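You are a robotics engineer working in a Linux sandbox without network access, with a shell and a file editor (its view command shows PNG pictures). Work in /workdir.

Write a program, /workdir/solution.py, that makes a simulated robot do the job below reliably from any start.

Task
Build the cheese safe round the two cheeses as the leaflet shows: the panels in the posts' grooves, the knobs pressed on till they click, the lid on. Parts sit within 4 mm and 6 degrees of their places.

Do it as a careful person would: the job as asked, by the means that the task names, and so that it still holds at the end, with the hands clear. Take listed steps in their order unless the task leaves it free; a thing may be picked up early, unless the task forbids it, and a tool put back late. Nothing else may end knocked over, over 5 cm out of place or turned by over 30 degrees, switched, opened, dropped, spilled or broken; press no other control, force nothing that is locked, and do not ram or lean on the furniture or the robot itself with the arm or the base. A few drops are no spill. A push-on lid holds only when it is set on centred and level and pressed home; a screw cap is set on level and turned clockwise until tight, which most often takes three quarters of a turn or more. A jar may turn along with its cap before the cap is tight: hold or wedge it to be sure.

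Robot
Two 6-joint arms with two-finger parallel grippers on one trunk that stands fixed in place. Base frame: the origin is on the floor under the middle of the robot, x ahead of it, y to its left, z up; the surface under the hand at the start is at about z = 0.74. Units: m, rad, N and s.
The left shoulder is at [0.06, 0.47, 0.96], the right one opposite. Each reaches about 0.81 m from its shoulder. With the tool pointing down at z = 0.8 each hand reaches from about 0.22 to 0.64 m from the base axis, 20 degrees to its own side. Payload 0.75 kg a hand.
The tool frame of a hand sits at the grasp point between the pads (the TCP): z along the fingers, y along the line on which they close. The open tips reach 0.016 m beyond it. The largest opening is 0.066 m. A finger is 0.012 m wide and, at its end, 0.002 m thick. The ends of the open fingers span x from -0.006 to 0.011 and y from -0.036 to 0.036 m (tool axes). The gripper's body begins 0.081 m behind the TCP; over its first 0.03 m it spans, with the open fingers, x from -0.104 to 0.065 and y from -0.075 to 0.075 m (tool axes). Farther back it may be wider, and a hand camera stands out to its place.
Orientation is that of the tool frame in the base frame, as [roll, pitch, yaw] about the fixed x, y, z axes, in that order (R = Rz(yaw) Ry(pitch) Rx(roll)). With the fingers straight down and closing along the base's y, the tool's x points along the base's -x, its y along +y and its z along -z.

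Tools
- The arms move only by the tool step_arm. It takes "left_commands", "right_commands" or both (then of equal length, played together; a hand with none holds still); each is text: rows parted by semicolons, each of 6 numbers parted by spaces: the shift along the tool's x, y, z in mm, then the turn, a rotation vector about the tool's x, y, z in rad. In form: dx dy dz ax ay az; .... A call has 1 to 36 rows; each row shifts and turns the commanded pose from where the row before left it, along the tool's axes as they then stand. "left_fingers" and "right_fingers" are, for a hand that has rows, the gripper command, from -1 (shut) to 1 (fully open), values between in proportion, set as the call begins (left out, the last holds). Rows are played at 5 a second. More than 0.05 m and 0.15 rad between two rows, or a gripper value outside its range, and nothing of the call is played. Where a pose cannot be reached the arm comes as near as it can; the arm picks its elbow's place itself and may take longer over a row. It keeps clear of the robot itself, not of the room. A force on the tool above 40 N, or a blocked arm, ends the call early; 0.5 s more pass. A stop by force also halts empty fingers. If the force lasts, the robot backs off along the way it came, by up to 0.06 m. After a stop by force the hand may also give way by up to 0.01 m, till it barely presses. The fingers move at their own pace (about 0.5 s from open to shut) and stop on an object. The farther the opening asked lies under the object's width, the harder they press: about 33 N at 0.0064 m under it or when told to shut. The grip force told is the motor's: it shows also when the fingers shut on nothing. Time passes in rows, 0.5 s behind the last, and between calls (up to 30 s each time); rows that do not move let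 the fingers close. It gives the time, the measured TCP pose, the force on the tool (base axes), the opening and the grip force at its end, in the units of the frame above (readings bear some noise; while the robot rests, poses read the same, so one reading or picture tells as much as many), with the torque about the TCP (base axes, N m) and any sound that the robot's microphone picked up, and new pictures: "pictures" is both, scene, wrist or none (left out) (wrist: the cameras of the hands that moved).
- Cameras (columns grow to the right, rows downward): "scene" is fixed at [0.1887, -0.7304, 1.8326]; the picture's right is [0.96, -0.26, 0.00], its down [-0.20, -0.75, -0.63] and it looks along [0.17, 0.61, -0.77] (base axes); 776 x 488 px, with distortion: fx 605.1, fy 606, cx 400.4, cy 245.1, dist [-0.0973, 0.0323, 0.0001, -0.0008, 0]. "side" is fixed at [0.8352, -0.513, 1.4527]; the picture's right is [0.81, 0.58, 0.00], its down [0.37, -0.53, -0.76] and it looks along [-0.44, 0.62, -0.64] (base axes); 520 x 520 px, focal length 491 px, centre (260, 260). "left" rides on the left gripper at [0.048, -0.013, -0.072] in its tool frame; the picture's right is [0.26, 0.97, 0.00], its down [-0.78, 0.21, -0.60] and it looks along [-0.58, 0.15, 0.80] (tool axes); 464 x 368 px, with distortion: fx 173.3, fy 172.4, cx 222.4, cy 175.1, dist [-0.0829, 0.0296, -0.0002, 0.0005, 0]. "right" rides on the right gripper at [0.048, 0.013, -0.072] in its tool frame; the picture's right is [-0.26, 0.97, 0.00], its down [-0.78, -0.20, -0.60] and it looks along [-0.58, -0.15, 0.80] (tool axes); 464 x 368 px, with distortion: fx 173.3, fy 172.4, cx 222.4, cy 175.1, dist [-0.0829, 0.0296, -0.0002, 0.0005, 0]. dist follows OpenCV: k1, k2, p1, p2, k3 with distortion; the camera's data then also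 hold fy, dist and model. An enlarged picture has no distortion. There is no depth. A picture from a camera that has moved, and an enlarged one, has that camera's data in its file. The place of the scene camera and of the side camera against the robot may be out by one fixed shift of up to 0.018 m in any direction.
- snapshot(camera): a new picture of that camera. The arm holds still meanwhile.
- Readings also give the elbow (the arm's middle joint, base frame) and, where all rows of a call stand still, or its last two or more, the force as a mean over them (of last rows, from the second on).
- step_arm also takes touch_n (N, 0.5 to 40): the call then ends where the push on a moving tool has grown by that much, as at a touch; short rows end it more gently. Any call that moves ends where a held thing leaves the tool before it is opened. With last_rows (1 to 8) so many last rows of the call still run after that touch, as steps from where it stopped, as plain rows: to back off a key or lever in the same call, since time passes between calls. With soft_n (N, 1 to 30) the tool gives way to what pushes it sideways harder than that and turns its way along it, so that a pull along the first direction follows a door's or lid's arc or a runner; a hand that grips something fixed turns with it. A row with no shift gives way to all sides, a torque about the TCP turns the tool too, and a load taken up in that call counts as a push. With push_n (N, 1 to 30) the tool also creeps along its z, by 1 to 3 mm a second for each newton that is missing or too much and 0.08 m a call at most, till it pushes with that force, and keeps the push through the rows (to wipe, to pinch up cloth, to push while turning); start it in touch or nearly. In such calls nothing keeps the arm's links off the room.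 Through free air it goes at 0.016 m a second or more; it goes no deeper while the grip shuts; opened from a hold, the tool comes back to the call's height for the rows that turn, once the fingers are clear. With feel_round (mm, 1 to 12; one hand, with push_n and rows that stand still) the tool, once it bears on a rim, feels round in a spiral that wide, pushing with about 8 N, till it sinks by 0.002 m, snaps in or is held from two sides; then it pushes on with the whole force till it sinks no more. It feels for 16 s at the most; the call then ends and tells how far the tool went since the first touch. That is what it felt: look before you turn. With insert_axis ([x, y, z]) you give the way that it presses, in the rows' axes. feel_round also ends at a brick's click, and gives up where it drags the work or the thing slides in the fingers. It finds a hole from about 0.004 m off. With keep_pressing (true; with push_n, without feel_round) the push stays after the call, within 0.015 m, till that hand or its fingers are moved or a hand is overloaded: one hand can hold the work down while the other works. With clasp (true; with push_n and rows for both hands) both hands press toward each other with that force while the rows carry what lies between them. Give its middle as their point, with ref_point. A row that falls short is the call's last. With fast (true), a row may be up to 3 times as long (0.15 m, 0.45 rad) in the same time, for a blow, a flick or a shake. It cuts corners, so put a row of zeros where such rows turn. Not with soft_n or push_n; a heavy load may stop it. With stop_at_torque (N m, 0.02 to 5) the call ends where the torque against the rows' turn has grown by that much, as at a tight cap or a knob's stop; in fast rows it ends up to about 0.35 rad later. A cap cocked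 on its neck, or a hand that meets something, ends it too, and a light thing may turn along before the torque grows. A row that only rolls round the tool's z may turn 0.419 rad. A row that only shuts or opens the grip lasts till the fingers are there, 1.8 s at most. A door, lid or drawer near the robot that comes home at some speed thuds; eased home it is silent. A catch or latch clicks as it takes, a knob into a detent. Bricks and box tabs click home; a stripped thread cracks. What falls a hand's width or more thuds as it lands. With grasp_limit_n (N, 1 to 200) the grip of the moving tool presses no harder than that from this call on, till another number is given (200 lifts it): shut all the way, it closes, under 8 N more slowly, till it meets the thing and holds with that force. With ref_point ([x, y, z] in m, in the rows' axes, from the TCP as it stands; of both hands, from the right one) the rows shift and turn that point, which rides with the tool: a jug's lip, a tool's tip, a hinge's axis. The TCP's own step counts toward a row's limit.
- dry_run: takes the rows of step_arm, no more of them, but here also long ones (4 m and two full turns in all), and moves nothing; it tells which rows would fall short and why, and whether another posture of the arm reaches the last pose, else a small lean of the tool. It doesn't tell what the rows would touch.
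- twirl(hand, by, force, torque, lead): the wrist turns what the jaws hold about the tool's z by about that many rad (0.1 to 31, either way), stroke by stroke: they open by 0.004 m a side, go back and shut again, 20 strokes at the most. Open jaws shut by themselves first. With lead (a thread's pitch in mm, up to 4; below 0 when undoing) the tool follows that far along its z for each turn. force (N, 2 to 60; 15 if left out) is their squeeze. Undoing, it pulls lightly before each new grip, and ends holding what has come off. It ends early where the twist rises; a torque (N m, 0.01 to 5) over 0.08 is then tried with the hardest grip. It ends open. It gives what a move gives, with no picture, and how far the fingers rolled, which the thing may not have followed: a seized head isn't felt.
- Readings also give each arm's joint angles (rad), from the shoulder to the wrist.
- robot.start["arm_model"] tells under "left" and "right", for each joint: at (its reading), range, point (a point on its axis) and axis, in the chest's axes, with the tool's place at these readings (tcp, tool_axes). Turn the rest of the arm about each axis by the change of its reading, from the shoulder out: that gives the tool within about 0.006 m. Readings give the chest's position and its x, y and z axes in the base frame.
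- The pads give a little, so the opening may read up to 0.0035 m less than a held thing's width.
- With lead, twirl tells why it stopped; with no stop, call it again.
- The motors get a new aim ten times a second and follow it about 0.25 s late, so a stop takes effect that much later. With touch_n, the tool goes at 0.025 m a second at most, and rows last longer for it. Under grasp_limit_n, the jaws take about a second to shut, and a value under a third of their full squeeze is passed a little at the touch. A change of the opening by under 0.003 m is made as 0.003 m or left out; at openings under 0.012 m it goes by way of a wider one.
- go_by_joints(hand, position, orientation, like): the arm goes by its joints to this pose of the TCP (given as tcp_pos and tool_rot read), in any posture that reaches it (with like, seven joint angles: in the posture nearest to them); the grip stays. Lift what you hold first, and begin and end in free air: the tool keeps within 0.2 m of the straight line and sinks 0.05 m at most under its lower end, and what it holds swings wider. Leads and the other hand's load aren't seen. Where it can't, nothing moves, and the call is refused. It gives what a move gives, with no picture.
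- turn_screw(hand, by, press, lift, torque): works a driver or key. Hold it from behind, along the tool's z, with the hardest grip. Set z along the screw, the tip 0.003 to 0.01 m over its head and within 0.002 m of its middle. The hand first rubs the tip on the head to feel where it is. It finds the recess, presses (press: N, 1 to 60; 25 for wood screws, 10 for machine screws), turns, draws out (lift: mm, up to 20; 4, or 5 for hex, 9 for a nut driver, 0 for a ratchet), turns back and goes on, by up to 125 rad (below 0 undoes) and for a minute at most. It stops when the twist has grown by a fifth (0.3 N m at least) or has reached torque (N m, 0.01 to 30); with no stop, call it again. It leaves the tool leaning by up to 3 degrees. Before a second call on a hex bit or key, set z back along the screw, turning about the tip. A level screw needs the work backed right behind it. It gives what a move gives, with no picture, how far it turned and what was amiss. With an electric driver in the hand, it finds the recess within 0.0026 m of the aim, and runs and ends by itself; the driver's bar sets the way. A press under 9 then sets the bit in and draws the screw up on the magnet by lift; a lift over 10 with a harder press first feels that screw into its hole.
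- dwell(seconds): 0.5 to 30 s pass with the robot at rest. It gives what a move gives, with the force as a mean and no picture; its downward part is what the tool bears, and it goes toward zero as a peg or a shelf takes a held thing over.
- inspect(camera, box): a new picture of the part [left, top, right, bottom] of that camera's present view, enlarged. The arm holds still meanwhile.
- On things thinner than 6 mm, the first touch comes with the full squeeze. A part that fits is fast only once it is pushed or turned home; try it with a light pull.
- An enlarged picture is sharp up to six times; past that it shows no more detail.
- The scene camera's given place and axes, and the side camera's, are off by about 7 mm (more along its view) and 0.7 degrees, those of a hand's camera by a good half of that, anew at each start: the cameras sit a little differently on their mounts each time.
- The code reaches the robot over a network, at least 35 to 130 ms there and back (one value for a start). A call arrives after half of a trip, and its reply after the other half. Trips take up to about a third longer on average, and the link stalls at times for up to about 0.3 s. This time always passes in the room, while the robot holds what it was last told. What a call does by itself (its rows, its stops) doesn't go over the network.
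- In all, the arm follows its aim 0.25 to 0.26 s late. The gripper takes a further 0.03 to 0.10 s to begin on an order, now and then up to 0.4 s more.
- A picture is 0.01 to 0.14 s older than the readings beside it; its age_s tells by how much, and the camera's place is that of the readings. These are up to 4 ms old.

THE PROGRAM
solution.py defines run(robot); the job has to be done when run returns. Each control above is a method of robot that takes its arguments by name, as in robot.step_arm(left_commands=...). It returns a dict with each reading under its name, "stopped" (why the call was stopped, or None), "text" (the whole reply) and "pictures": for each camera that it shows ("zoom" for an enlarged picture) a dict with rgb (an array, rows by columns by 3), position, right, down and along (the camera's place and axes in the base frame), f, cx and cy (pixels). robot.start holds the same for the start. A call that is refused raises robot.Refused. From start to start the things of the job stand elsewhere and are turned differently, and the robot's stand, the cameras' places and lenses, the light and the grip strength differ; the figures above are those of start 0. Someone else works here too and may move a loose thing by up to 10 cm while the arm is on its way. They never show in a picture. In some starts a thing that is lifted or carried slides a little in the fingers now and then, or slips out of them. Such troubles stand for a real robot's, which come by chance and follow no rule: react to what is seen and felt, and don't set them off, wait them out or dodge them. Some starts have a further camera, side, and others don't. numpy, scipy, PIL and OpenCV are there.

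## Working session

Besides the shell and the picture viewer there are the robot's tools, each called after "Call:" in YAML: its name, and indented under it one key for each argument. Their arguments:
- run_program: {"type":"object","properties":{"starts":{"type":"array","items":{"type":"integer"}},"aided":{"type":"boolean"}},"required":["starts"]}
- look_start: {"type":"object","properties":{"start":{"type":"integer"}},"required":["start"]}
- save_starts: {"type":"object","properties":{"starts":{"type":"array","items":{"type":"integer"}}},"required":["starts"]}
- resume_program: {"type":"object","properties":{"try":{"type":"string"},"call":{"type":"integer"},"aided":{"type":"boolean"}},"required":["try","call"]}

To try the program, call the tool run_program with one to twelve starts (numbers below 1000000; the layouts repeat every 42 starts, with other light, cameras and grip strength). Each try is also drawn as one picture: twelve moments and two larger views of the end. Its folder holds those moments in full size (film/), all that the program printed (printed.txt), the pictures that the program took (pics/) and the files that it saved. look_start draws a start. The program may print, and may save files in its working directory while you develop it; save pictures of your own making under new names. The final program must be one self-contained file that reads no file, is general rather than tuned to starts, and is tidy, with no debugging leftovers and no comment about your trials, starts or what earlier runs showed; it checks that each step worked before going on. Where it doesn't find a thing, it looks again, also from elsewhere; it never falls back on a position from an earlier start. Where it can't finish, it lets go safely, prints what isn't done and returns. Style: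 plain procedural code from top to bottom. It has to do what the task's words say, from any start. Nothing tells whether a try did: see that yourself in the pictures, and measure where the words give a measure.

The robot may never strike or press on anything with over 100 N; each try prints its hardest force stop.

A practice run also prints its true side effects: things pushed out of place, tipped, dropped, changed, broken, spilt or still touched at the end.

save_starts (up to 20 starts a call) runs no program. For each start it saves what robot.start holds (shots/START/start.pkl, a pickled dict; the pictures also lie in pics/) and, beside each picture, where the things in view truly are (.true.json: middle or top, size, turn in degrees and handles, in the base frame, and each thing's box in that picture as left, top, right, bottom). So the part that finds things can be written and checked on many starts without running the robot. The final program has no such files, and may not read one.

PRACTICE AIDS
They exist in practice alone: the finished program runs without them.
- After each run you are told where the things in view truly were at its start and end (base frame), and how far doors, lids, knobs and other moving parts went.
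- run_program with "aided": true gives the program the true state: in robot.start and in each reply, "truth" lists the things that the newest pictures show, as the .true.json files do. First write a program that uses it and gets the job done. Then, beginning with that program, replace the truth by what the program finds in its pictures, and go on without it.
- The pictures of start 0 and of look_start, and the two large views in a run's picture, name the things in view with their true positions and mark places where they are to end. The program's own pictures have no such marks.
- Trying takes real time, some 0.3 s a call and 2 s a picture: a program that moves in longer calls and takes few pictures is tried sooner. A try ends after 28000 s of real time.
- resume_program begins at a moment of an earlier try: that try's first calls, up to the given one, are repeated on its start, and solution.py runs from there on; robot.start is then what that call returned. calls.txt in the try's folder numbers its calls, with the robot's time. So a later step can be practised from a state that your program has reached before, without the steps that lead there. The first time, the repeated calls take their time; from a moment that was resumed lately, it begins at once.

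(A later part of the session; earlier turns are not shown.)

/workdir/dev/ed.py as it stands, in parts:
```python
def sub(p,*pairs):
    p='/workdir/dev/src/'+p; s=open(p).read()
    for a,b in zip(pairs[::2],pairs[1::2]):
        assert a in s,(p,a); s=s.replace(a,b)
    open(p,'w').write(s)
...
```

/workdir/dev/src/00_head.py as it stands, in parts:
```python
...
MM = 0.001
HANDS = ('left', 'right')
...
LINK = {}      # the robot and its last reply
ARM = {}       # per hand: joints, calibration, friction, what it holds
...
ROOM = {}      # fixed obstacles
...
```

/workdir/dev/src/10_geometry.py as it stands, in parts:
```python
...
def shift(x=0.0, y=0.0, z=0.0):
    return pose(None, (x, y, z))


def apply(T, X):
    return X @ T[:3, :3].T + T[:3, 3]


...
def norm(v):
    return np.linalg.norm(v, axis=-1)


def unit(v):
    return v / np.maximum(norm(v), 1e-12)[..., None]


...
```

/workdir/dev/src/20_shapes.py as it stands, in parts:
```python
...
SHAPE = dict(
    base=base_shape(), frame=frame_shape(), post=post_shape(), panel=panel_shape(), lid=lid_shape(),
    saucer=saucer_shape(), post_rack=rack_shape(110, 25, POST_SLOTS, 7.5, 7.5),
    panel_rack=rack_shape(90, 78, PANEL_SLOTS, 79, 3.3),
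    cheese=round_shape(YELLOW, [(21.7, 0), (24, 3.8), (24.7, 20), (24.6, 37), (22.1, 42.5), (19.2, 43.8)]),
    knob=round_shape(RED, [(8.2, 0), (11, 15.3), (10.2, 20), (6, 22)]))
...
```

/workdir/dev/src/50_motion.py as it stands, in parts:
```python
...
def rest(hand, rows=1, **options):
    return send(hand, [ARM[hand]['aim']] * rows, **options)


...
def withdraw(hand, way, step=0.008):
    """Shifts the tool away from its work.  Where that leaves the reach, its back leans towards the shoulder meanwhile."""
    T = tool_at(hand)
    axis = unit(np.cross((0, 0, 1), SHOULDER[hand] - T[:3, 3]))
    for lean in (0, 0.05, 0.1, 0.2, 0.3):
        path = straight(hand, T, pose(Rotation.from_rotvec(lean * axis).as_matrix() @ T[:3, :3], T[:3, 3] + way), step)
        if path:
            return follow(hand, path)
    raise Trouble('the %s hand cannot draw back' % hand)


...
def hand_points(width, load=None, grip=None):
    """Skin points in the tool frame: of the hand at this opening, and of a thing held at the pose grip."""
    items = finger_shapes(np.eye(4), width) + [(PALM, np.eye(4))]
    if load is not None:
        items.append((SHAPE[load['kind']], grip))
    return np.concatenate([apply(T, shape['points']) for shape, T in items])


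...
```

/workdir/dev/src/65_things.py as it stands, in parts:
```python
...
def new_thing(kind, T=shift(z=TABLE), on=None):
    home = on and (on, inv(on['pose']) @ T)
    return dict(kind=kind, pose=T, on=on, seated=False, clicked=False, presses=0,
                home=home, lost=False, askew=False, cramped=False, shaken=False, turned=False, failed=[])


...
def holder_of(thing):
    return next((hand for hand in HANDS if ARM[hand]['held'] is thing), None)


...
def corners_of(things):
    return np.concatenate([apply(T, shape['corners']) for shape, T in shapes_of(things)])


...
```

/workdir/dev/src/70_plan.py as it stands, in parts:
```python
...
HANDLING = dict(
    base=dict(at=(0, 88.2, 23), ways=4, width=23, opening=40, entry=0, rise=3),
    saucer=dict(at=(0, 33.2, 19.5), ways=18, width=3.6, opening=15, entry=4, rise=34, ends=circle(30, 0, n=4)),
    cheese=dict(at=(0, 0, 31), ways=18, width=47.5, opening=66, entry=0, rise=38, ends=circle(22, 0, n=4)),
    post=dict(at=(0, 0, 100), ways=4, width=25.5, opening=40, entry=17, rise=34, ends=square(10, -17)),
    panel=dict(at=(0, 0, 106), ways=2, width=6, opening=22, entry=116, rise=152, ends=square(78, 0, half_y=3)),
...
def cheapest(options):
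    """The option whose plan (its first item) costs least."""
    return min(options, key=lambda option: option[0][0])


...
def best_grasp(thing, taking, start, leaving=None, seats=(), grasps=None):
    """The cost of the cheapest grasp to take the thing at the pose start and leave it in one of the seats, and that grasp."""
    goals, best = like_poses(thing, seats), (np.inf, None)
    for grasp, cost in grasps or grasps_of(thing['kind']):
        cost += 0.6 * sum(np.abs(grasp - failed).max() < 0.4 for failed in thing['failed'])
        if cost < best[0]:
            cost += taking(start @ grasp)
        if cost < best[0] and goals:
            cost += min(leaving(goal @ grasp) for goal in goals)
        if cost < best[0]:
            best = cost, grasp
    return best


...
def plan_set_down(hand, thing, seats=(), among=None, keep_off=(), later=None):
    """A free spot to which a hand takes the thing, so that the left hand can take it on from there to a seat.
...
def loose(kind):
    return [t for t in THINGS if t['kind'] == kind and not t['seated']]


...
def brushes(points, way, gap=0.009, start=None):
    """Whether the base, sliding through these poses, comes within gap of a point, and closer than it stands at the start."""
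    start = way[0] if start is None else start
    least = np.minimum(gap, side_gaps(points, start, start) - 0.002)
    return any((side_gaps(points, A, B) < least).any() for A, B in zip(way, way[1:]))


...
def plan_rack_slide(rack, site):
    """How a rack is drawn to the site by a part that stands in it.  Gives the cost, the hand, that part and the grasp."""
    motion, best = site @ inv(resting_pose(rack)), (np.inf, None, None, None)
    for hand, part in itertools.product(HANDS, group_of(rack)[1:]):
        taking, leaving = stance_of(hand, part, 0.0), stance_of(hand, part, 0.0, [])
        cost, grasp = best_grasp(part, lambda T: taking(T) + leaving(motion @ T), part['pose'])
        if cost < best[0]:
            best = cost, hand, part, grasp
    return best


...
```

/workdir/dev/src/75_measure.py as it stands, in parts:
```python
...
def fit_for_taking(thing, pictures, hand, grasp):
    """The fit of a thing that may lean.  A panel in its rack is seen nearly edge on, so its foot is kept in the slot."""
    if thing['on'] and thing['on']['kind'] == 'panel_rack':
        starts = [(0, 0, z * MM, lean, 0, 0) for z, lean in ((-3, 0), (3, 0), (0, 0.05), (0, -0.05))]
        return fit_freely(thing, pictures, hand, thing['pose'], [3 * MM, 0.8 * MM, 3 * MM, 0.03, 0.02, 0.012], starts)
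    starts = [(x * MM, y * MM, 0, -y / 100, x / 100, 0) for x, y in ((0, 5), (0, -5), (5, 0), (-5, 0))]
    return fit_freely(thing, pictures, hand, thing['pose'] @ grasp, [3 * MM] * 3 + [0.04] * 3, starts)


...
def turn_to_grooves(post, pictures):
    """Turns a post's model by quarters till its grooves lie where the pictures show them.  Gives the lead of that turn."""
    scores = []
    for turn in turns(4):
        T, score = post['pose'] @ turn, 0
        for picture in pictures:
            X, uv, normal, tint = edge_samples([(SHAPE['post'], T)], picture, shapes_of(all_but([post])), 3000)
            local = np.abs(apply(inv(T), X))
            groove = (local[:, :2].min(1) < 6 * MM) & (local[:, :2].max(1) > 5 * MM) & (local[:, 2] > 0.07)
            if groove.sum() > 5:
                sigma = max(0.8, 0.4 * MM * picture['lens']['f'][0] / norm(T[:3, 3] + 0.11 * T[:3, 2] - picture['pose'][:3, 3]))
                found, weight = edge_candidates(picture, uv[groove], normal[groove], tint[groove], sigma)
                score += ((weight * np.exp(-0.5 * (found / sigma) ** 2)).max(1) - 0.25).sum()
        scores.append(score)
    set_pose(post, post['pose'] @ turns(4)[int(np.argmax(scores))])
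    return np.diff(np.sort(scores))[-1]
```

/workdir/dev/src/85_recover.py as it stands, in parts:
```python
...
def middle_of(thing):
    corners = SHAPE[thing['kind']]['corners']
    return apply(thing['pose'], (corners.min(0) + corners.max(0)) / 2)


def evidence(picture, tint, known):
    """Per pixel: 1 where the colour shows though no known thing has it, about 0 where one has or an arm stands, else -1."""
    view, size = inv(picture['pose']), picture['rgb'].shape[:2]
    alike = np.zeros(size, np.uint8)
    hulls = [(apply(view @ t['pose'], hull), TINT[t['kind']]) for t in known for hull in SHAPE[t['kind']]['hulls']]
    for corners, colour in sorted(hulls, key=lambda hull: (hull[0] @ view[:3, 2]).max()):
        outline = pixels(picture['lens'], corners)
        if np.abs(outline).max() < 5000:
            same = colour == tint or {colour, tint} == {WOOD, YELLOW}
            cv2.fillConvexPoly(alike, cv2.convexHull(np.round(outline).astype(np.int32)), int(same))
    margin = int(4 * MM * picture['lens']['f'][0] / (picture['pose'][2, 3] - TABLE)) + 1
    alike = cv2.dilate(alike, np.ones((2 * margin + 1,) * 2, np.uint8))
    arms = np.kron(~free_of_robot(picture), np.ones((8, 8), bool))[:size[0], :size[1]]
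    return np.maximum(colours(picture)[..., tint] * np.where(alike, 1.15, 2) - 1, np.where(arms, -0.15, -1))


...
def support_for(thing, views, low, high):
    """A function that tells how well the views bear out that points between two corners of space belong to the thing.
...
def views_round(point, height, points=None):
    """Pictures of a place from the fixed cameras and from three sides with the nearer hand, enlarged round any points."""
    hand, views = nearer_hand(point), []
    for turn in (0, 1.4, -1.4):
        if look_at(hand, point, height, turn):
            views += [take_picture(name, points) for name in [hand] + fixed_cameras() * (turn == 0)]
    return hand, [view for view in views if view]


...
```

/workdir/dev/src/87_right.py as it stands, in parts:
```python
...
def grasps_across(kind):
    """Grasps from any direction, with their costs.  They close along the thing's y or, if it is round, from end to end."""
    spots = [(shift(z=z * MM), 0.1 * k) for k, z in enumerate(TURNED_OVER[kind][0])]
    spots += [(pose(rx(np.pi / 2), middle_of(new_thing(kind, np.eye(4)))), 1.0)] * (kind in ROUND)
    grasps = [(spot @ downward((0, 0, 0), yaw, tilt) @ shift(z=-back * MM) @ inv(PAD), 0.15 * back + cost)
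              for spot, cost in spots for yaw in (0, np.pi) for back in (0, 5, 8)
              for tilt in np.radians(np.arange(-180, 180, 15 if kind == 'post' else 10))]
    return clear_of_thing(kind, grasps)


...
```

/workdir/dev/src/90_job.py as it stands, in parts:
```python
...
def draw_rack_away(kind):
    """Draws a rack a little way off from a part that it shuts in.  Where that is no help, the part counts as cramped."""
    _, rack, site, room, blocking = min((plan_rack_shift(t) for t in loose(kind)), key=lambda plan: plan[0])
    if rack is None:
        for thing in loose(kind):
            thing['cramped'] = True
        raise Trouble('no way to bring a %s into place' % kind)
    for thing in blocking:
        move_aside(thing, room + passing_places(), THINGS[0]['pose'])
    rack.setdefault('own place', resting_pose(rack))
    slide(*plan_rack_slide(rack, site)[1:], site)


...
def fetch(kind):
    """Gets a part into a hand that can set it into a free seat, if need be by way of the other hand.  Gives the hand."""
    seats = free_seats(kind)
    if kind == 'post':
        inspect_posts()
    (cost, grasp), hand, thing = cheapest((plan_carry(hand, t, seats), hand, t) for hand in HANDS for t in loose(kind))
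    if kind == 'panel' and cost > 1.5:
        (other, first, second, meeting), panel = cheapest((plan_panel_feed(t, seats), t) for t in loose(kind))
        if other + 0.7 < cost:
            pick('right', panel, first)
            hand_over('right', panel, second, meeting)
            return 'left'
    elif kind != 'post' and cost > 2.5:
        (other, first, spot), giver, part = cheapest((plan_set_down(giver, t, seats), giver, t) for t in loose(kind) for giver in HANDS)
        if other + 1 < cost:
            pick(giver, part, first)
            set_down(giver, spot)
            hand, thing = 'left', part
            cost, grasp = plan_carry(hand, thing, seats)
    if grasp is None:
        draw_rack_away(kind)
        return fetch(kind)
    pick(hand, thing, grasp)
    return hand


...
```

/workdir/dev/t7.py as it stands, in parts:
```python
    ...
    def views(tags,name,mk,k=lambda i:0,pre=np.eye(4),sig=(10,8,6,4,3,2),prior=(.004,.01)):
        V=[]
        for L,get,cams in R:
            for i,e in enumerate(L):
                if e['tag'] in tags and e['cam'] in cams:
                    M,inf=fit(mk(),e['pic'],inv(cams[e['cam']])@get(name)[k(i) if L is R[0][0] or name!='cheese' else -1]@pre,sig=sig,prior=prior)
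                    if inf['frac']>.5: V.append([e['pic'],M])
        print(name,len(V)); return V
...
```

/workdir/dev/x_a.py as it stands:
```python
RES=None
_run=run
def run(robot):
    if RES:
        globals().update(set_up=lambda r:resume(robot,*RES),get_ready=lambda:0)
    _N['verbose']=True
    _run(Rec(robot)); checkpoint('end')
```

```bash
cd /workdir && cat dev/ed.py; cat dev/build.py; cat dev/lint.py | head -60; wc -l dev/src/*
```

```text
def sub(p,*pairs):
    p='/workdir/dev/src/'+p; s=open(p).read()
    for a,b in zip(pairs[::2],pairs[1::2]):
        assert a in s,(p,a); s=s.replace(a,b)
    open(p,'w').write(s)
def cut(p,a,b,new):
    p='/workdir/dev/src/'+p; s=open(p).read(); i=s.index(a); j=s.index(b,i) if b else len(s); open(p,'w').write(s[:i]+new+s[j:])
import glob,sys
src='\n\n'.join(open(f).read().rstrip()+'\n' for f in sorted(glob.glob('/workdir/dev/src/[0-9]*.py')))
open('/workdir/dev/sol.py','w').write(src)
if len(sys.argv)>1 and sys.argv[1]!='final': src+='\n\n'+open('/workdir/dev/tail.py').read()+'\n'+open('/workdir/dev/'+sys.argv[1]).read()
open('/workdir/solution.py','w').write(src)
print(len(src.splitlines()),'lines')
import os,runpy,tempfile
os.chdir(tempfile.mkdtemp()); g=runpy.run_path('/workdir/solution.py'); assert 'run' in g
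import ast,builtins
tree=ast.parse(src); known=set(g)|set(dir(builtins))
for node in ast.walk(tree):
    if isinstance(node,ast.Name) and not isinstance(node.ctx,ast.Load): known.add(node.id)
    elif isinstance(node,ast.arg): known.add(node.arg)
    elif isinstance(node,ast.FunctionDef): known.add(node.name)
    elif isinstance(node,ast.ExceptHandler): known.add(node.name)
import symtable
def walk(t):
    for s in t.get_symbols():
        if t.get_name()!='top' and s.is_global() and s.is_referenced() and s.get_name() not in g and not hasattr(builtins,s.get_name()): print('UNDEFINED',s.get_name(),'in',t.get_name())
    for c in t.get_children(): walk(c)
walk(symtable.symtable(src,'solution.py','exec')); print('imports ok')
import ast,re,collections,builtins
src=open('/workdir/solution.py').read(); tree=ast.parse(src)
uses=collections.Counter(n.id for n in ast.walk(tree) if isinstance(n,ast.Name) and isinstance(n.ctx,ast.Load))
top=[]
for n in tree.body:
    if isinstance(n,(ast.FunctionDef,ast.ClassDef)): top.append(n.name)
    elif isinstance(n,ast.Assign): top+=[x.id for t in n.targets for x in ast.walk(t) if isinstance(x,ast.Name)]
    elif isinstance(n,(ast.Import,ast.ImportFrom)): top+=[a.asname or a.name for a in n.names]
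print('unused',[t for t in top if not uses[t]],'twice',[t for t,c in collections.Counter(top).items() if c>1])
for f in tree.body:
    if isinstance(f,ast.FunctionDef):
        st={n.id for n in ast.walk(f) if isinstance(n,ast.Name) and isinstance(n.ctx,ast.Store)}|{n.arg for n in ast.walk(f) if isinstance(n,ast.arg)}|{n.name for n in ast.walk(f) if isinstance(n,(ast.FunctionDef,ast.ExceptHandler)) and n is not f and n.name}
        ld={n.id for n in ast.walk(f) if isinstance(n,ast.Name) and isinstance(n.ctx,ast.Load)}
        if st-ld-{'_'}: print(f.name,'unused',st-ld-{'_'})
        if ld-st-set(top)-set(dir(builtins)): print(f.name,'UNDEFINED',ld-st-set(top)-set(dir(builtins)))
        if st&set(top): print(f.name,'shadows',st&set(top))
L=[len(l) for l in src.split('\n')]; print(len(L),[(w,sum(l>w for l in L)) for w in (120,125,130,135,140)])
    30 dev/src/00_head.py
    65 dev/src/10_geometry.py
   201 dev/src/20_shapes.py
   119 dev/src/30_arm.py
   226 dev/src/40_vision.py
    93 dev/src/45_search.py
   199 dev/src/50_motion.py
   186 dev/src/60_calibrate.py
   212 dev/src/65_things.py
   393 dev/src/70_plan.py
   112 dev/src/75_measure.py
   318 dev/src/80_skills.py
   202 dev/src/85_recover.py
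   158 dev/src/87_right.py
   254 dev/src/90_job.py
    48 dev/src/95_run.py
  2816 total
```

```bash
cd /workdir/dev/src && for f in *.py; do awk -v f=$f 'length($0)>120 {print f":"NR}' $f; done | while IFS=: read f n; do if ! sed -n ${n}p $f | grep -q '"""'; then echo "--- $f:$n"; sed -n $((n-3)),$((n+2))p $f; fi; done; grep -n "def next_rest" -A22 87_right.py
```

```text
--- 40_vision.py:161
    peaks = np.where((here > before) & (here >= after) & (here > 0.15), here, 0)
    best = np.argsort(-peaks, 1)[:, :5]
    before, peaks, after = (np.take_along_axis(a, best, 1) for a in (before, peaks, after))
    found = offsets[2:-2][best] + (peaks > 0) * 0.5 * step * (before - after) / np.minimum(before - 2 * peaks + after, -1e-6)
    own = tint_at(picture, uv[:, None] + normal[:, None] * (found + 1 + 2 * step)[..., None], tint[:, None])
    return found, np.minimum(peaks, 1) * (0.25 + 0.75 * own)
--- 40_vision.py:179
    uv = uv + slip * scale
    sigma = max(0.8, width * MM * np.median(scale))
    found, weight = edge_candidates(picture, uv, normal, tint, sigma)
    push = (np.c_[normal, -(normal * seen[:, :2]).sum(1) / seen[:, 2]] * scale) @ picture['pose'][:3, :3].T @ frame[:3, :3]
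    J = np.c_[push, np.cross(apply(inv(frame), X) - offset, push), normal * scale]
    return J / sigma, found / sigma, weight, tint_at(picture, uv + 2 * normal, tint)
--- 70_plan.py:101
                    room = min(room, (distances(apply(P, points), scene) / margin).min())
            if among and room >= 1:
                room = min(room, clearance(apply(links(hand, postures[0])[1], FOREARM['points']), scene) / 0.006)
            known[key] = np.inf if room < 1 else max(map(strain, postures)) + np.interp(room, (1, 1.7, 4), (1.4, 0.7, 0))
        return known[key]
    return cost
--- 70_plan.py:182
    seconds = [(g, cost + min([leaving(goal @ g) for goal in like_poses(thing, seats)], default=np.inf))
               for g, cost in grasps_of(thing['kind']) if firsts]
    scene, skin = solids(shapes_of(all_but([thing])) + list(ROOM.values())), SHAPE[thing['kind']]['points']
    points, giving = hand_points(HANDLING[thing['kind']]['opening'] * MM), max(opening, ARM[giver]['width'] * (holder_of(thing) == giver))
    best, stances = (np.inf, None, None, None), {hand: stance_of(hand, thing, 0.0, []) for hand in HANDS}
    for (first, a), (second, b) in sorted(itertools.product(firsts, seconds), key=lambda pair: pair[0][1] + pair[1][1]):
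--- 70_plan.py:319

    def site_cost(T):
        cost = reach_cost(T) if distance(T) < 0.58 else 6
        return cost + 2 * norm(T[:2, 3] - start[:2, 3]) if cost < 6 else 14 - 20 * min(T[1, 3] - LINK['middle'], 0.24) + 3 * distance(T)

    spots = [(15 * max(0, outside_ground(T[:2, 3]) + 0.05) + distance(T)
--- 75_measure.py:107
            local = np.abs(apply(inv(T), X))
            groove = (local[:, :2].min(1) < 6 * MM) & (local[:, :2].max(1) > 5 * MM) & (local[:, 2] > 0.07)
            if groove.sum() > 5:
                sigma = max(0.8, 0.4 * MM * picture['lens']['f'][0] / norm(T[:3, 3] + 0.11 * T[:3, 2] - picture['pose'][:3, 3]))
                found, weight = edge_candidates(picture, uv[groove], normal[groove], tint[groove], sigma)
                score += ((weight * np.exp(-0.5 * (found / sigma) ** 2)).max(1) - 0.25).sum()
--- 85_recover.py:83

def likely_poses(thing, views, low, high, count):
    """Poses, in any attitude, in which a thing between two corners of space fits its colour and edges best in all views."""
    shape, random, support = SHAPE[thing['kind']], np.random.default_rng(len(views)), support_for(thing, views, low, high)
    grid = lattice(low, high, 2e5)[0].reshape(-1, 3)
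    grid = grid[np.argsort(-support(grid))[:3000]]
--- 85_recover.py:91
    length = norm(edges[:, 1] - edges[:, 0])
    edges, middle = edges[random.choice(len(edges), 70,
                                        p=length / length.sum())], middle_of(new_thing(thing['kind'], np.eye(4)))
    skin = edges[:, 0] + random.random((70, 1)) * (edges[:, 1] - edges[:, 0]) - MM * unit(edges[:, 2] + edges[:, 3]) - middle
    R, ways = Rotation.random(1500, random).as_matrix(), unit(edges[:, 1] - edges[:, 0])
    p = grid[random.choice(len(grid), len(R),
--- 85_recover.py:200
        thing['on'] = None
    thing['askew'] = not thing['on'] and (lean_of(thing['pose']) > 0.06 or abs(thing['pose'][2, 3] - TABLE) > 6 * MM)
    shape, T = ROOM['leaflet']
    ROOM['leaflet'] = shape, T @ shift(x=thing['askew'] * np.clip(apply(inv(T), corners_of([thing]))[:, 0].max() + 5 * MM, 0, 0.08))
    if thing['kind'] == 'post':
        turn_to_grooves(thing, close_ups(list(CAMERA), [thing]))
--- 87_right.py:63
    for _ in range(4):
        grasp_cost = (steps + rest_cost[:, None]).min(0, initial=np.inf)
        rest_cost = np.minimum(rest_cost, 3 + (steps + grasp_cost).min(1))
    return list(zip(poses, rest_cost))[len(slots):], [(grasp, cost / 2 + more) for (grasp, cost), more in zip(grasps, grasp_cost)]


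--- 90_job.py:151
            hand_over('right', panel, second, meeting)
            return 'left'
    elif kind != 'post' and cost > 2.5:
        (other, first, spot), giver, part = cheapest((plan_set_down(giver, t, seats), giver, t) for t in loose(kind) for giver in HANDS)
        if other + 1 < cost:
            pick(giver, part, first)
127:def next_rest(hand):
128-    """The resting pose that the held thing can be laid in with the present grip and is soonest upright from, or None."""
129-    thing, grasp = ARM[hand]['held'], inv(ARM[hand]['grip'])
130-    roll = np.arctan2(grasp[0, 1], grasp[1, 1])
131-    roll = np.round(roll * 2 / np.pi) * np.pi / 2 if thing['kind'] == 'post' else roll
132-    rests, best = sorted(ways_up(hand, thing)[0], key=lambda rest: rest[1]), (np.inf, None)
133-    for eased, height, extra in ((False, 0, 0), (True, 3 * MM, 1.5), (True, 7 * MM, 4)):
134-        stance = stance_of(hand, thing, LIFT, eased=eased)
135-        for (T, cost), turn in itertools.product(rests, turns(2 if abs(grasp[2, 1]) < 0.7 else 24)):
136-            if cost + extra < best[0]:
137-                T = T @ pose(rz(roll)) @ turn
138-                best = min(best, (cost + extra + stance(shift(z=height) @ T @ grasp), T), key=lambda option: option[0])
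139-    return best[1]
140-
141-
142-def put_away(hand):
143-    """Sets the held thing into its rack or on the table.  If the grip does not allow that, the other hand takes it."""
144-    thing = ARM[hand]['held']
145-    if best_goal(hand, slots_of(thing), LIFT)[1] is not None:
146-        return set_into(hand, thing['home'][0], slots_of(thing), LIFT, 17 * MM)
147-    T = next_rest(hand) if thing['kind'] in TURNED_OVER else None
148-    if T is not None:
149-        return lay_down(hand, T)
```

```bash
cd /workdir/dev && cat t69.py
```

```text
# offline stress: things are moved when the arm comes
from t33 import *
sol.take_stock=lambda *a:[]
sol.check_seat=lambda h,t,s:t.update(on=THINGS[0],seated=True)
sol.print=lambda *a:OUT.append('['+a[0][14:44]+']')
F=open('firsts.txt').read().split()
def moving(h,t,g):
    if not t['on'] and rnd.random()<0.25:
        for _ in range(50):
            a=rnd.uniform(0,7); T=shift(*rnd.uniform(.04,.1)*np.array([np.cos(a),np.sin(a)]))@t['pose']@pose(rz(rnd.uniform(-.3,.3))); n=new_thing(t['kind'],T)
            if gap_between([n],shapes_of(all_but([t]))+[ROOM['leaflet']])>0.01 and outside_ground(T[:2,3])<0.03 and T[0,3]>0.29 and min(norm((T[:3,3]-SHOULDER[x])[:2]) for x in HANDS)<0.71:
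                t['pose']=T; OUT.append('M(%.2f,%.2f)'%tuple(T[:2,3])); raise Moved(t['kind'])
    pick_(h,t,g)
sol.pick=moving
for seed in map(int,sys.argv[1:]):
    s=F[seed%len(F)]; rnd=np.random.default_rng(seed); ck(s.split(':')[0],int(s.split(':')[1])); OUT.clear(); t0=time.time()
    for t in THINGS: t.setdefault('presses',0)
    for h in HANDS: ARM[h].update(held=None,grip=None,width=0.066)
    try: sol.build()
    except Exception as e: OUT.append('FAIL %r'%e); save('g%d'%seed)
    print(seed,s,' '.join(OUT).replace('(0.0)','').replace('(0.1)',''),'%.0fs'%(time.time()-t0),flush=True)
```

```bash
cd /workdir/dev && cat > /tmp/e.py <<'EOF'
import sys; sys.path.insert(0,'/workdir/dev')
from ed import *
sub('40_vision.py',
"    found = offsets[2:-2][best] + (peaks > 0) * 0.5 * step * (before - after) / np.minimum(before - 2 * peaks + after, -1e-6)\n",
"    bend = np.minimum(before - 2 * peaks + after, -1e-6)\n    found = offsets[2:-2][best] + (peaks > 0) * 0.5 * step * (before - after) / bend\n",
"    push = (np.c_[normal, -(normal * seen[:, :2]).sum(1) / seen[:, 2]] * scale) @ picture['pose'][:3, :3].T @ frame[:3, :3]\n",
"    push = np.c_[normal, -(normal * seen[:, :2]).sum(1) / seen[:, 2]] * scale\n    push = push @ picture['pose'][:3, :3].T @ frame[:3, :3]\n")
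sub('50_motion.py','Where that leaves the reach, its back leans towards the shoulder meanwhile.','Where that leaves the reach, its back leans towards the shoulder.')
sub('70_plan.py',
"            known[key] = np.inf if room < 1 else max(map(strain, postures)) + np.interp(room, (1, 1.7, 4), (1.4, 0.7, 0))\n",
"            tightness = np.interp(room, (1, 1.7, 4), (1.4, 0.7, 0))\n            known[key] = np.inf if room < 1 else max(map(strain, postures)) + tightness\n",
"The cost of the cheapest grasp to take the thing at the pose start and leave it in one of the seats, and that grasp.",
"The cheapest way to take the thing at the pose start and leave it in one of the seats: its cost and grasp.",
"    points, giving = hand_points(HANDLING[thing['kind']]['opening'] * MM), max(opening, ARM[giver]['width'] * (holder_of(thing) == giver))\n",
"    points = hand_points(HANDLING[thing['kind']]['opening'] * MM)\n    giving = max(opening, ARM[giver]['width'] * (holder_of(thing) == giver))\n",
"comes within gap of a point, and closer than it stands at the start.","comes within gap of a point, and closer than at the start.",
"        return cost + 2 * norm(T[:2, 3] - start[:2, 3]) if cost < 6 else 14 - 20 * min(T[1, 3] - LINK['middle'], 0.24) + 3 * distance(T)\n",
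"        if cost < 6:\n            return cost + 2 * norm(T[:2, 3] - start[:2, 3])\n        return 14 - 20 * min(T[1, 3] - LINK['middle'], 0.24) + 3 * distance(T)\n",
"Gives the cost, the hand, that part and the grasp.","Gives cost, hand, part and grasp.")
sub('75_measure.py',
"A panel in its rack is seen nearly edge on, so its foot is kept in the slot.","A racked panel is seen nearly edge on, so its foot is kept in the slot.",
"till its grooves lie where the pictures show them.  Gives the lead of that turn.","till its grooves lie where the pictures show them.  Gives that turn's lead.",
"                sigma = max(0.8, 0.4 * MM * picture['lens']['f'][0] / norm(T[:3, 3] + 0.11 * T[:3, 2] - picture['pose'][:3, 3]))\n",
"                distance = norm(T[:3, 3] + 0.11 * T[:3, 2] - picture['pose'][:3, 3])\n                sigma = max(0.8, 0.4 * MM * picture['lens']['f'][0] / distance)\n")
sub('85_recover.py',
"Per pixel: 1 where the colour shows though no known thing has it, about 0 where one has or an arm stands, else -1.",
"Per pixel: 1 where the colour shows unexplained, about 0 where a known thing has it or an arm is, else -1.",
"Poses, in any attitude, in which a thing between two corners of space fits its colour and edges best in all views.",
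"Poses of any attitude between two corners of space, where the thing's colour and edges fit the views best.",
"    shape, random, support = SHAPE[thing['kind']], np.random.default_rng(len(views)), support_for(thing, views, low, high)\n",
"    shape, random = SHAPE[thing['kind']], np.random.default_rng(len(views))\n    support = support_for(thing, views, low, high)\n",
"""    edges, middle = edges[random.choice(len(edges), 70,
                                        p=length / length.sum())], middle_of(new_thing(thing['kind'], np.eye(4)))
    skin = edges[:, 0] + random.random((70, 1)) * (edges[:, 1] - edges[:, 0]) - MM * unit(edges[:, 2] + edges[:, 3]) - middle
""",
"""    edges = edges[random.choice(len(edges), 70, p=length / length.sum())]
    middle = middle_of(new_thing(thing['kind'], np.eye(4)))
    skin = edges[:, 0] + random.random((70, 1)) * (edges[:, 1] - edges[:, 0])
    skin = skin - MM * unit(edges[:, 2] + edges[:, 3]) - middle
""",
"Pictures of a place from the fixed cameras and from three sides with the nearer hand, enlarged round any points.",
"Pictures of a place by the fixed cameras and from three sides by the nearer hand, enlarged round any points.",
"    ROOM['leaflet'] = shape, T @ shift(x=thing['askew'] * np.clip(apply(inv(T), corners_of([thing]))[:, 0].max() + 5 * MM, 0, 0.08))\n",
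"    overlap = np.clip(apply(inv(T), corners_of([thing]))[:, 0].max() + 5 * MM, 0, 0.08)\n    ROOM['leaflet'] = shape, T @ shift(x=thing['askew'] * overlap)\n")
sub('87_right.py',
"They close along the thing's y or, if it is round, from end to end.","They close along the thing's y or, if it is round, end to end.",
"    return list(zip(poses, rest_cost))[len(slots):], [(grasp, cost / 2 + more) for (grasp, cost), more in zip(grasps, grasp_cost)]\n",
"    return (list(zip(poses, rest_cost))[len(slots):],\n            [(grasp, cost / 2 + more) for (grasp, cost), more in zip(grasps, grasp_cost)])\n",
"The resting pose that the held thing can be laid in with the present grip and is soonest upright from, or None.",
"The resting pose that the present grip can lay the held thing in and that it is soonest upright from, or None.",
"key=lambda rest: rest[1]","key=lambda option: option[1]")
sub('90_job.py',
"Draws a rack a little way off from a part that it shuts in.  Where that is no help, the part counts as cramped.",
"Draws a rack a little off from a part that it shuts in.  Where that is no help, the part counts as cramped.",
"Gets a part into a hand that can set it into a free seat, if need be by way of the other hand.  Gives the hand.",
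"Gets a part into a hand that can set it into a free seat, if need be by way of the other.  Gives that hand.",
"        (other, first, spot), giver, part = cheapest((plan_set_down(giver, t, seats), giver, t) for t in loose(kind) for giver in HANDS)\n",
"        (other, first, spot), giver, part = cheapest((plan_set_down(giver, t, seats), giver, t)\n                                                     for t in loose(kind) for giver in HANDS)\n")
EOF
python /tmp/e.py && python wrap.py; cd /workdir && python dev/build.py final && python dev/lint.py
```

```text
80     """Lowers the held thing, in the attitude and at the place of T, till it or the hand meets the table, and lets go."""
2856 lines
imports ok
unused ['run'] twice []
2857 [(120, 1), (125, 0), (130, 0), (135, 0), (140, 0)]
```

```bash
cd /workdir && sed -i 's/Lowers the held thing, in the attitude and at the place of T, till it or the hand meets the table, and lets go./Lowers the held thing towards the pose T till it or the hand meets the table, and lets go./' dev/src/80_skills.py && python dev/build.py final && python dev/lint.py && sed -n 1,420p solution.py
```

```text
2856 lines
imports ok
unused ['run'] twice []
2857 [(120, 0), (125, 0), (130, 0), (135, 0), (140, 0)]
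"""Builds the cheese safe as its leaflet shows.

The arms are first calibrated against the base, as the hand cameras see it.  The parts are found by colour and
measured by fitting edge models to the pictures.  The base is slid to where the arms reach all of it.  Then each
part is picked, measured in the hand, set in and checked: saucers, cheeses, posts, panels, frame, knobs and lid.
"""
import functools
import itertools

import cv2
import numpy as np
from numpy.linalg import inv
from scipy.optimize import least_squares
from scipy.spatial import ConvexHull
from scipy.spatial.transform import Rotation

TABLE = 0.74
MM = 0.001
HANDS = ('left', 'right')
OTHER = {'left': 'right', 'right': 'left'}

LINK = {}      # the robot and its last reply
ARM = {}       # per hand: joints, calibration, friction, what it holds
CAMERA = {}    # per camera: lens, place, colour of the table
THINGS = []    # everything that is known on the table
ROOM = {}      # fixed obstacles


class Trouble(Exception):
    """A step did not work as planned."""


# ---------------------------------------------------------------- geometry

def rx(a):
    c, s = np.cos(a), np.sin(a)
    return np.array([[1, 0, 0], [0, c, -s], [0, s, c]])


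def ry(a):
    c, s = np.cos(a), np.sin(a)
    return np.array([[c, 0, s], [0, 1, 0], [-s, 0, c]])


def rz(a):
    c, s = np.cos(a), np.sin(a)
    return np.array([[c, -s, 0], [s, c, 0], [0, 0, 1]])


def pose(R=None, p=(0, 0, 0)):
    T = np.eye(4)
    if R is not None:
        T[:3, :3] = R
    T[:3, 3] = p
    return T


def shift(x=0.0, y=0.0, z=0.0):
    return pose(None, (x, y, z))


def apply(T, X):
    return X @ T[:3, :3].T + T[:3, 3]


def twist(x):
    """The pose with shift x[:3] and rotation vector x[3:]."""
    return pose(cv2.Rodrigues(np.array(x[3:], float))[0], x[:3])


def untwist(T):
    return np.r_[T[:3, 3], Rotation.from_matrix(T[:3, :3]).as_rotvec()]


def between(A, B, share):
    return A @ twist(untwist(inv(A) @ B) * share)


def yaw_of(T):
    return np.arctan2(T[1, 0] - T[0, 1], T[0, 0] + T[1, 1])


def lean_of(T):
    return np.arccos(np.clip(T[2, 2], -1, 1))


def norm(v):
    return np.linalg.norm(v, axis=-1)


def unit(v):
    return v / np.maximum(norm(v), 1e-12)[..., None]


def downward(point, yaw=0.0, tilt=0.0):
    """Tool pose with the fingers down, closing level; tilt leans them towards the heading yaw."""
    return pose(rz(yaw) @ ry(np.pi - tilt), point)


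# ---------------------------------------------------------------- shapes (drawn in mm)
# A shape has edges (two ends and two face normals) to fit to pictures, convex solids that hide and
# collide, and points on its skin that are tested against the solids of other shapes.

WOOD, YELLOW, RED, GREEN, DARK, BARE = range(6)
FACES = 28
BOX_SIDES = np.r_[np.eye(3), -np.eye(3)]


def square(half, z, at=(0, 0), half_y=None):
    half_y = half if half_y is None else half_y
    return np.array([[at[0] + i * half, at[1] + j * half_y, z] for i, j in ((1, -1), (1, 1), (-1, 1), (-1, -1))], float)


def circle(radius, z, at=(0, 0), n=36):
    a = np.arange(n) * 2 * np.pi / n
    return np.c_[at[0] + radius * np.cos(a), at[1] + radius * np.sin(a), np.full(n, z)]


def block(low, high):
    return np.array(list(itertools.product(*zip(low, high))), float)


def loft(loops, first=-1, last=1):
    """Edges of the skin through the loops; first and last tell whether the end faces look up or down."""
    L = np.array(loops, float)
    N, n = np.roll(L, -1, 1), L.shape[1]
    F = unit(np.cross(N[1:] - L[:-1], L[1:] - N[:-1]))
    C = np.concatenate([np.tile((0, 0, first), (1, n, 1)), F, np.tile((0, 0, last), (1, n, 1))])
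    across = np.stack([L, N, C[:-1], C[1:]], 2).reshape(-1, 4, 3)
    along = np.stack([L[:-1], L[1:], F, np.roll(F, 1, 1)], 2).reshape(-1, 4, 3)
    return np.concatenate([across, along])


def lathe(profile, at=(0, 0), first=-1, last=1):
    return loft([circle(r, z, at) for r, z in profile], first, last)


def drums(profile):
    return [np.r_[circle(*a, n=12), circle(*b, n=12)] for a, b in zip(profile, profile[1:])]


def fourfold(items):
    return [np.array(item, float) @ rz(k * np.pi / 2).T for k in range(4) for item in items]


def make_shape(hulls, skins=(), gap=8, smooth=None, crease=0.85):
    """hulls: the corners of each solid; skins: (colour, edges) pairs; gap: spacing of the skin points.

    Skins of the colour smooth show only their outlines, as do faces whose normals' dot product exceeds crease.
    """
    planes, balls, points = [], [], []
    for corners in hulls:
        hull = ConvexHull(corners)
        box = np.c_[BOX_SIDES, -(corners @ BOX_SIDES.T).max(0)]
        faces = np.unique(np.round(np.r_[hull.equations, box], 5) + 0.0, axis=0)
        planes.append(np.r_[faces, np.tile((0, 0, 0, -1e4), (FACES - len(faces), 1))])
        middle = (corners.min(0) + corners.max(0)) / 2
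        balls.append(np.r_[middle, norm(corners - middle).max()])
        for a, b, c in corners[hull.simplices]:
            n = int(min(max(norm(a - b), norm(b - c), norm(c - a)) / gap, 24)) + 1
            points += [(i * a + j * b + (n - i - j) * c) / n for i in range(n + 1) for j in range(n + 1 - i)]
    points = np.array(points)
    points = points[np.argsort(-norm(points - points.mean(0)), kind='stable')]
    points = points[np.unique(np.round(points / gap), axis=0, return_index=True)[1]]
    edges = np.concatenate([e for _, e in skins] + [np.zeros((0, 4, 3))])
    tint = np.array([tint for tint, e in skins for _ in e], int)
    return dict(planes=np.array(planes) * (1, 1, 1, MM), balls=np.array(balls) * MM, points=points * MM,
                hulls=[corners * MM for corners in hulls], corners=np.concatenate(hulls) * MM,
                edges=edges * np.array([MM, MM, 1, 1])[:, None],
                tint=tint, sharp=((edges[:, 2] * edges[:, 3]).sum(1) < crease) & (tint != smooth))


def base_shape():
    wall = lambda z: np.concatenate(fourfold([[(76.7, -69.7, z), (76.7, 69.7, z), (69.7, 69.7, z)]]))
    wood = [loft([square(100.1, 1), square(100.1, 27.8)]), loft([wall(27.8), wall(10)], 1)]
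    wood += fourfold([loft([square(9, 27.8, (85, 85)), square(7.4, 26, (85, 85))], 1)[:4]])
    rings = [lathe([(35.2, 10.2), (35.2, 13.3), (31.9, 13.3), (31.9, 10.2)], (a, a), -1, -1) for a in (31, -31)]
    hulls = [block((-100, -100, 0), (100, 100, 10))]
    hulls += fourfold([block((76.5, -70, 0), (100, 70, 28)), block((69.5, 69.5, 0), (100, 100, 28))])
    return make_shape(hulls, [(WOOD, e) for e in wood] + [(GREEN, e) for e in rings], 14, GREEN)


def frame_shape():
    wood = [loft([square(100, 0), square(100, 12)]), loft([square(70, 12), square(70, 0)], 1, -1)]
    wood += fourfold([loft([square(6.8, 12, (85, 85)), square(4.8, 10, (85, 85))], 1)[:4]])
    return make_shape(fourfold([block((70, -100, 0), (100, 100, 12))]), [(WOOD, e) for e in wood], 14)


def post_shape():
    """Its origin is at the shoulder; the grooves face +x and +y."""
    section = lambda g, z: np.array([(x, y, z) for x, y in (
        (13, -13), (13, -g), (6, -g), (6, g), (13, g), (13, 13),
        (g, 13), (g, 6), (-g, 6), (-g, 13), (-13, 13), (-13, -13))], float)
    peg = [(4, 116), (4, 136), (1, 139)]
    wood = [loft([section(3.6, 0), section(3.6, 112), section(5.5, 116)]),
            loft([square(7, -17), square(7, 0)]), lathe(peg, first=1)]
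    hulls = [block((-13, -13, 0), (6, 6, 116)), block((-7, -7, -17), (7, 7, 0)), drums(peg)[0]]
    hulls += [np.array([(i * x, j * y, z) for g, z in ((3.6, 0), (3.6, 112), (5.5, 116))
                        for x in (g, 13) for y in (g, 13)]) for i, j in ((1, 1), (1, -1), (-1, 1))]
    return make_shape(hulls, [(WOOD, e) for e in wood])


def panel_shape():
    """It stands on its lower edge, along x."""
    outline = lambda t: np.array([(x, z, t) for x, z in (
        (76, 0.2), (78.1, 2.5), (78.1, 112.5), (76, 114.8), (-76, 114.8), (-78.1, 112.5), (-78.1, 2.5), (-76, 0.2))])
    window = loft([square(60.4, t, (0, 57.5), 39.5) for t in (2.8, -2.8)], 1, -1)[:8]
    upright = rx(np.pi / 2).T
    green = np.concatenate([loft([outline(-2.8), outline(2.8)]), window]) @ upright
    return make_shape([np.r_[outline(-2.8), outline(2.8)] @ upright], [(GREEN, green)], 12, crease=0.5)


def lid_shape():
    handle = [(10, 14.5), (10, 24), (12.2, 31.8), (9.7, 36), (2, 37)]
    green = [loft([square(68.5, 0), square(68.5, 8)]), loft([square(73.6, 8), square(73.6, 14.5)])]
    hulls = [block((-68.5, -68.5, 0), (68.5, 68.5, 8)), block((-73.6, -73.6, 8), (73.6, 73.6, 14.5))]
    return make_shape(hulls + drums(handle[:4]), [(GREEN, e) for e in green] + [(WOOD, lathe(handle, first=1))], 12)


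def saucer_shape():
    rim = [(33.25 + 2.2 * np.cos(a), 18.4 + 2.2 * np.sin(a)) for a in np.radians(np.arange(-15, 166, 30))]
    profile = [(30, 0), (30, 4)] + rim + [(27.3, 4.5)]
    wall = [(29.5, 0), (34.8, 19.5), (31.4, 19.5), (26, 0)]
    hulls = [np.array([(r * np.cos(a), r * np.sin(a), z) for r, z in wall
                       for a in (k * np.pi / 8, (k + 1) * np.pi / 8)])
             for k in range(16)]
    return make_shape(hulls + drums([(30, 0), (30, 4)]), [(RED, lathe(profile))])


def round_shape(tint, profile):
    return make_shape(drums(profile), [(tint, lathe(profile))], 6, tint)


def rack_shape(half_x, half_y, slots, slot_x, slot_y):
    edges = [loft([square(half_x, 0, half_y=half_y), square(half_x, 22, half_y=half_y)])]
    edges += [loft([square(slot_x, z, at, slot_y) for z in (22, 5)], 1)[:4] for at in slots]
    return make_shape([block((-half_x, -half_y, 0), (half_x, half_y, 22))], [(DARK, e) for e in edges], 20)


POST_SLOTS = [(x, 0) for x in (-84, -28, 28, 84)]
PANEL_SLOTS = [(0, y) for y in (-63, -21, 21, 63)]
SHAPE = dict(
    base=base_shape(), frame=frame_shape(), post=post_shape(), panel=panel_shape(), lid=lid_shape(),
    saucer=saucer_shape(), post_rack=rack_shape(110, 25, POST_SLOTS, 7.5, 7.5),
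    panel_rack=rack_shape(90, 78, PANEL_SLOTS, 79, 3.3),
    cheese=round_shape(YELLOW, [(21.7, 0), (24, 3.8), (24.7, 20), (24.6, 37), (22.1, 42.5), (19.2, 43.8)]),
    knob=round_shape(RED, [(8.2, 0), (11, 15.3), (10.2, 20), (6, 22)]))

# The arm's own shapes: a finger is drawn for the +y side with its pad at y = 0.
FINGER = make_shape([
    np.r_[block((-3, 0, 16), (8, 2.5, 16)), block((-6, 0, 0), (11, 10, 0)), block((-26, 4, -50), (28, 29, -50))],
    np.r_[block((-26, 4, -50), (28, 29, -50)), block((-26, 4, -100), (28, 43, -70))]], gap=5)
PALM = make_shape([block((-40, -62, -110), (32, 62, -70)), block((-45, -35, -225), (32, 35, -110)),
                   block((-113, -24, -143), (-45, 24, -94)), block((32, -27, -95), (64, 27, -66))], gap=16)
FOREARM = make_shape([block((-30, -35, -20), (30, 35, 320))], gap=30)
UPPER_ARM = make_shape([block((-30, -45, -30), (80, 45, 320))], gap=30)


def solids(items):
    """The solids of (shape, pose) pairs in the base frame: their face planes and their enclosing balls."""
    planes, balls = [np.zeros((0, FACES, 4))], [np.zeros((0, 4))]
    for shape, T in items:
        normal = shape['planes'][..., :3] @ T[:3, :3].T
        planes.append(np.dstack([normal, shape['planes'][..., 3] - normal @ T[:3, 3]]))
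        balls.append(np.c_[apply(T, shape['balls'][:, :3]), shape['balls'][:, 3]])
    return np.concatenate(planes), np.concatenate(balls)


def distances(points, scene, limit=0.03):
    """Each point's distance (at most limit) from the solids; below zero inside one."""
    planes, balls = scene
    near = norm(np.clip(balls[:, :3], points.min(0), points.max(0)) - balls[:, :3]) < balls[:, 3] + limit
    planes, balls = planes[near], balls[near]
    apart = (balls[:, :3] ** 2).sum(1)[:, None] - 2 * balls[:, :3] @ points.T + (points ** 2).sum(1)
    out = np.full(len(points), limit)
    for faces, beyond in zip(planes, np.sqrt(np.abs(apart)) - balls[:, 3:]):
        close = beyond < out
        out[close] = np.clip((faces[:, :3] @ points[close].T + faces[:, 3:]).max(0), beyond[close], out[close])
    return out


def clearance(points, scene, limit=0.03):
    return distances(points, scene, limit).min()


def hidden(points, eye, scene):
    """Which points the solids hide from the eye."""
    planes, balls = scene
    outside = (planes @ np.r_[eye, 1]).max(1) > 0
    planes, balls = planes[outside], balls[outside]
    ray, to_ball = unit(points - eye), balls[:, :3] - eye
    along = ray @ to_ball.T
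    i, k = np.nonzero(((to_ball ** 2).sum(1) - along ** 2 < balls[:, 3] ** 2)
                      & (along - balls[:, 3] < norm(points - eye)[:, None]))
    at_point = (planes[k] @ np.c_[points[i], np.ones(len(i))][..., None])[..., 0] + 0.4 * MM
    at_eye = (planes @ np.r_[eye, 1])[k] + 0.4 * MM
    cut = at_point / np.where(at_point == at_eye, 1e-9, at_point - at_eye)
    enter = np.where(at_point > 0, np.where(at_eye > 0, 2, cut), 0).max(1, initial=0)
    leave = np.where((at_point <= 0) & (at_eye > 0), cut, 1).min(1, initial=1)
    return np.bincount(i[enter < leave], minlength=len(points)) > 0


# ---------------------------------------------------------------- arm model
# Joint vectors are in terms of the readings.  An arm's calibration turns them into true poses: it holds
# joint offsets (6), the camera's shift on the hand (6), the shoulder's shift (6) and each joint's sag (6).

TURN = {'left': -1.0, 'right': 1.0}
SHOULDER = {'left': np.array([0.06, 0.47, 0.96]), 'right': np.array([0.06, -0.47, 0.96])}
ELBOW_OUT, LINK_LENGTH, HAND_LENGTH = 0.05955, 0.3, 0.1998
JOINT_LOW = np.array([-1.7, -1.2, 0.42, -2.3, 0.15, -2.9])
JOINT_HIGH = np.array([2.2, 1.14, 2.7, 2.3, 2.05, 2.9])
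JOINT_END = np.array([3.0, 1.21, 3.0, 3.0, 2.17, 3.0])
CALIBRATION_SPREAD = np.r_[0.02, 0.01, 0.01, [0.05] * 3, 0.003, 0.003, 0.007, [0.005] * 3,
                           0.008, 0.008, 0.003, [0.004] * 3, 1e-5, 0.0005, 0.001, [0.003] * 3]
STIFFNESS = np.array([50, 265, 227, 12, 37, 10])    # N m / rad
OPENING = 0.066


def links(hand, q):
    """Poses of upper arm, forearm and tool of the ideal arm."""
    s = TURN[hand]
    upper = pose(rz(s * q[0]) @ ry(q[1]), SHOULDER[hand])
    fore = upper @ pose(ry(q[2]), (ELBOW_OUT, 0, LINK_LENGTH))
    R = rz(s * q[3]) @ ry(q[4]) @ rz(s * q[5])
    return upper, fore, fore @ pose(R, R[:, 2] * HAND_LENGTH + (0, 0, LINK_LENGTH))


def joint_axes(hand, q):
    """A point on each joint's axis, the axes, and the tool pose of the ideal arm."""
    s = TURN[hand]
    upper, fore, tool = links(hand, q)
    wrist = tool[:3, 3] - HAND_LENGTH * tool[:3, 2]
    points = np.array([upper[:3, 3], upper[:3, 3], fore[:3, 3], wrist, wrist, wrist])
    pitch = fore[:3, :3] @ rz(s * q[3])[:, 1]
    return points, np.array([(0, 0, s), upper[:3, 1], upper[:3, 1], s * fore[:3, 2], pitch, s * tool[:3, 2]]), tool


def weight_torque(hand, q):
    points, axes, tool = joint_axes(hand, q)
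    upper = points[1] + 0.7 * (points[2] - points[1])
    fore = (points[2] + points[3]) / 2
    palm = points[3] + 0.09 * tool[:3, 2] - 0.01 * tool[:3, 0]
    arm = 0.9 * (palm - points)
    arm[:3] += 0.8 * (fore - points[:3])
    arm[:2] += 0.8 * (upper - points[:2])
    return 9.81 * (axes[:, 1] * arm[:, 0] - axes[:, 0] * arm[:, 1])


def ideal_joints(hand, T):
    """Joints of the ideal arm (elbow up, wrist bent down) for a tool pose, or None out of reach."""
    s = TURN[hand]
    w = T[:3, 3] - HAND_LENGTH * T[:3, 2] - SHOULDER[hand]
    a, b, crook = np.hypot(ELBOW_OUT, LINK_LENGTH), LINK_LENGTH, np.arctan2(ELBOW_OUT, LINK_LENGTH)
    c = (w @ w - a * a - b * b) / (2 * a * b)
    if abs(c) > 1:
        return None
    heading, bend = np.arctan2(w[1], w[0]), np.arccos(c)
    rise = np.arctan2(np.hypot(w[0], w[1]), w[2]) - np.arctan2(b * np.sin(bend), a + b * c)
    M = (rz(heading) @ ry(rise + bend)).T @ T[:3, :3]
    return np.array([s * heading, rise - crook, bend + crook, s * np.arctan2(M[1, 2], M[0, 2]),
                     np.arccos(np.clip(M[2, 2], -1, 1)), s * np.arctan2(M[2, 1], -M[2, 0])])


def root_of(hand, cal):
    return pose(None, SHOULDER[hand]) @ twist(cal[12:18]) @ pose(None, -SHOULDER[hand])


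def tool_at(hand, q=None, cal=None):
    """The true tool pose at these joint readings (the present ones if left out)."""
    q = ARM[hand]['q'] if q is None else q
    cal = ARM[hand]['cal'] if cal is None else cal
    return root_of(hand, cal) @ links(hand, q + cal[:6] + cal[18:] * weight_torque(hand, q))[2]


def eye_of(hand, cal=None):
    """The hand camera's pose in the tool frame."""
    return CAMERA[hand]['mount'] @ twist((ARM[hand]['cal'] if cal is None else cal)[6:12])


def joints_for(hand, T, slack=0.0):
    """The joint readings that put the tool truly at T, or None beyond the joints' working range."""
    cal = ARM[hand]['cal']
    q = ideal_joints(hand, inv(root_of(hand, cal)) @ T)
    if q is None:
        return None
    q = q - cal[:6]
    q = q - cal[18:] * weight_torque(hand, q)
    return q if np.all(q > JOINT_LOW - slack) and np.all(q < np.minimum(JOINT_HIGH + slack, JOINT_END)) else None


def finger_shapes(T, width):
    mirror = pose(np.diag([1.0, -1.0, 1.0]))
    return [(FINGER, T @ shift(y=width / 2)), (FINGER, T @ mirror @ shift(y=width / 2))]


def arm_shapes(hand):
    arm, T = ARM[hand], tool_at(hand)
    upper, fore, _ = links(hand, arm['q'])
    return finger_shapes(T, arm['width']) + [(PALM, T), (FOREARM, fore), (UPPER_ARM, upper)]


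def read_tool(reply, hand):
    return pose(Rotation.from_euler('xyz', reply[hand + '_tool_rot']).as_matrix(), reply[hand + '_tcp_pos'])


def take_readings(reply):
    """Notes a reply.  The coarse joint readings are refined with the tool pose; held things move along."""
    LINK['reply'] = reply
    LINK['heard'] += str(reply.get('heard', ''))
    for hand in HANDS:
        q = np.delete(np.array(reply[hand + '_joint angles'], float), 2)
        points, axes, tool = joint_axes(hand, q)
        seen = read_tool(reply, hand)
        miss = np.r_[seen[:3, 3] - tool[:3, 3], untwist(seen @ inv(tool))[3:]]
        noise = np.repeat([0.15 * MM, 0.001], 3)
        J = np.c_[np.cross(axes, tool[:3, 3] - points), axes].T / noise[:, None]
        q += np.linalg.solve(J.T @ J + np.eye(6) / 0.0006 ** 2, J.T @ (miss / noise))
        ARM[hand].update(q=q, width=reply[hand + '_gripper_width'])
        if ARM[hand]['held']:
            ARM[hand]['held']['pose'] = tool_at(hand) @ ARM[hand]['grip']
```

```bash
cd /workdir && cp -r dev/src dev/bak/src_038 && python dev/build.py x_a.py
```

```text
2970 lines
imports ok
```

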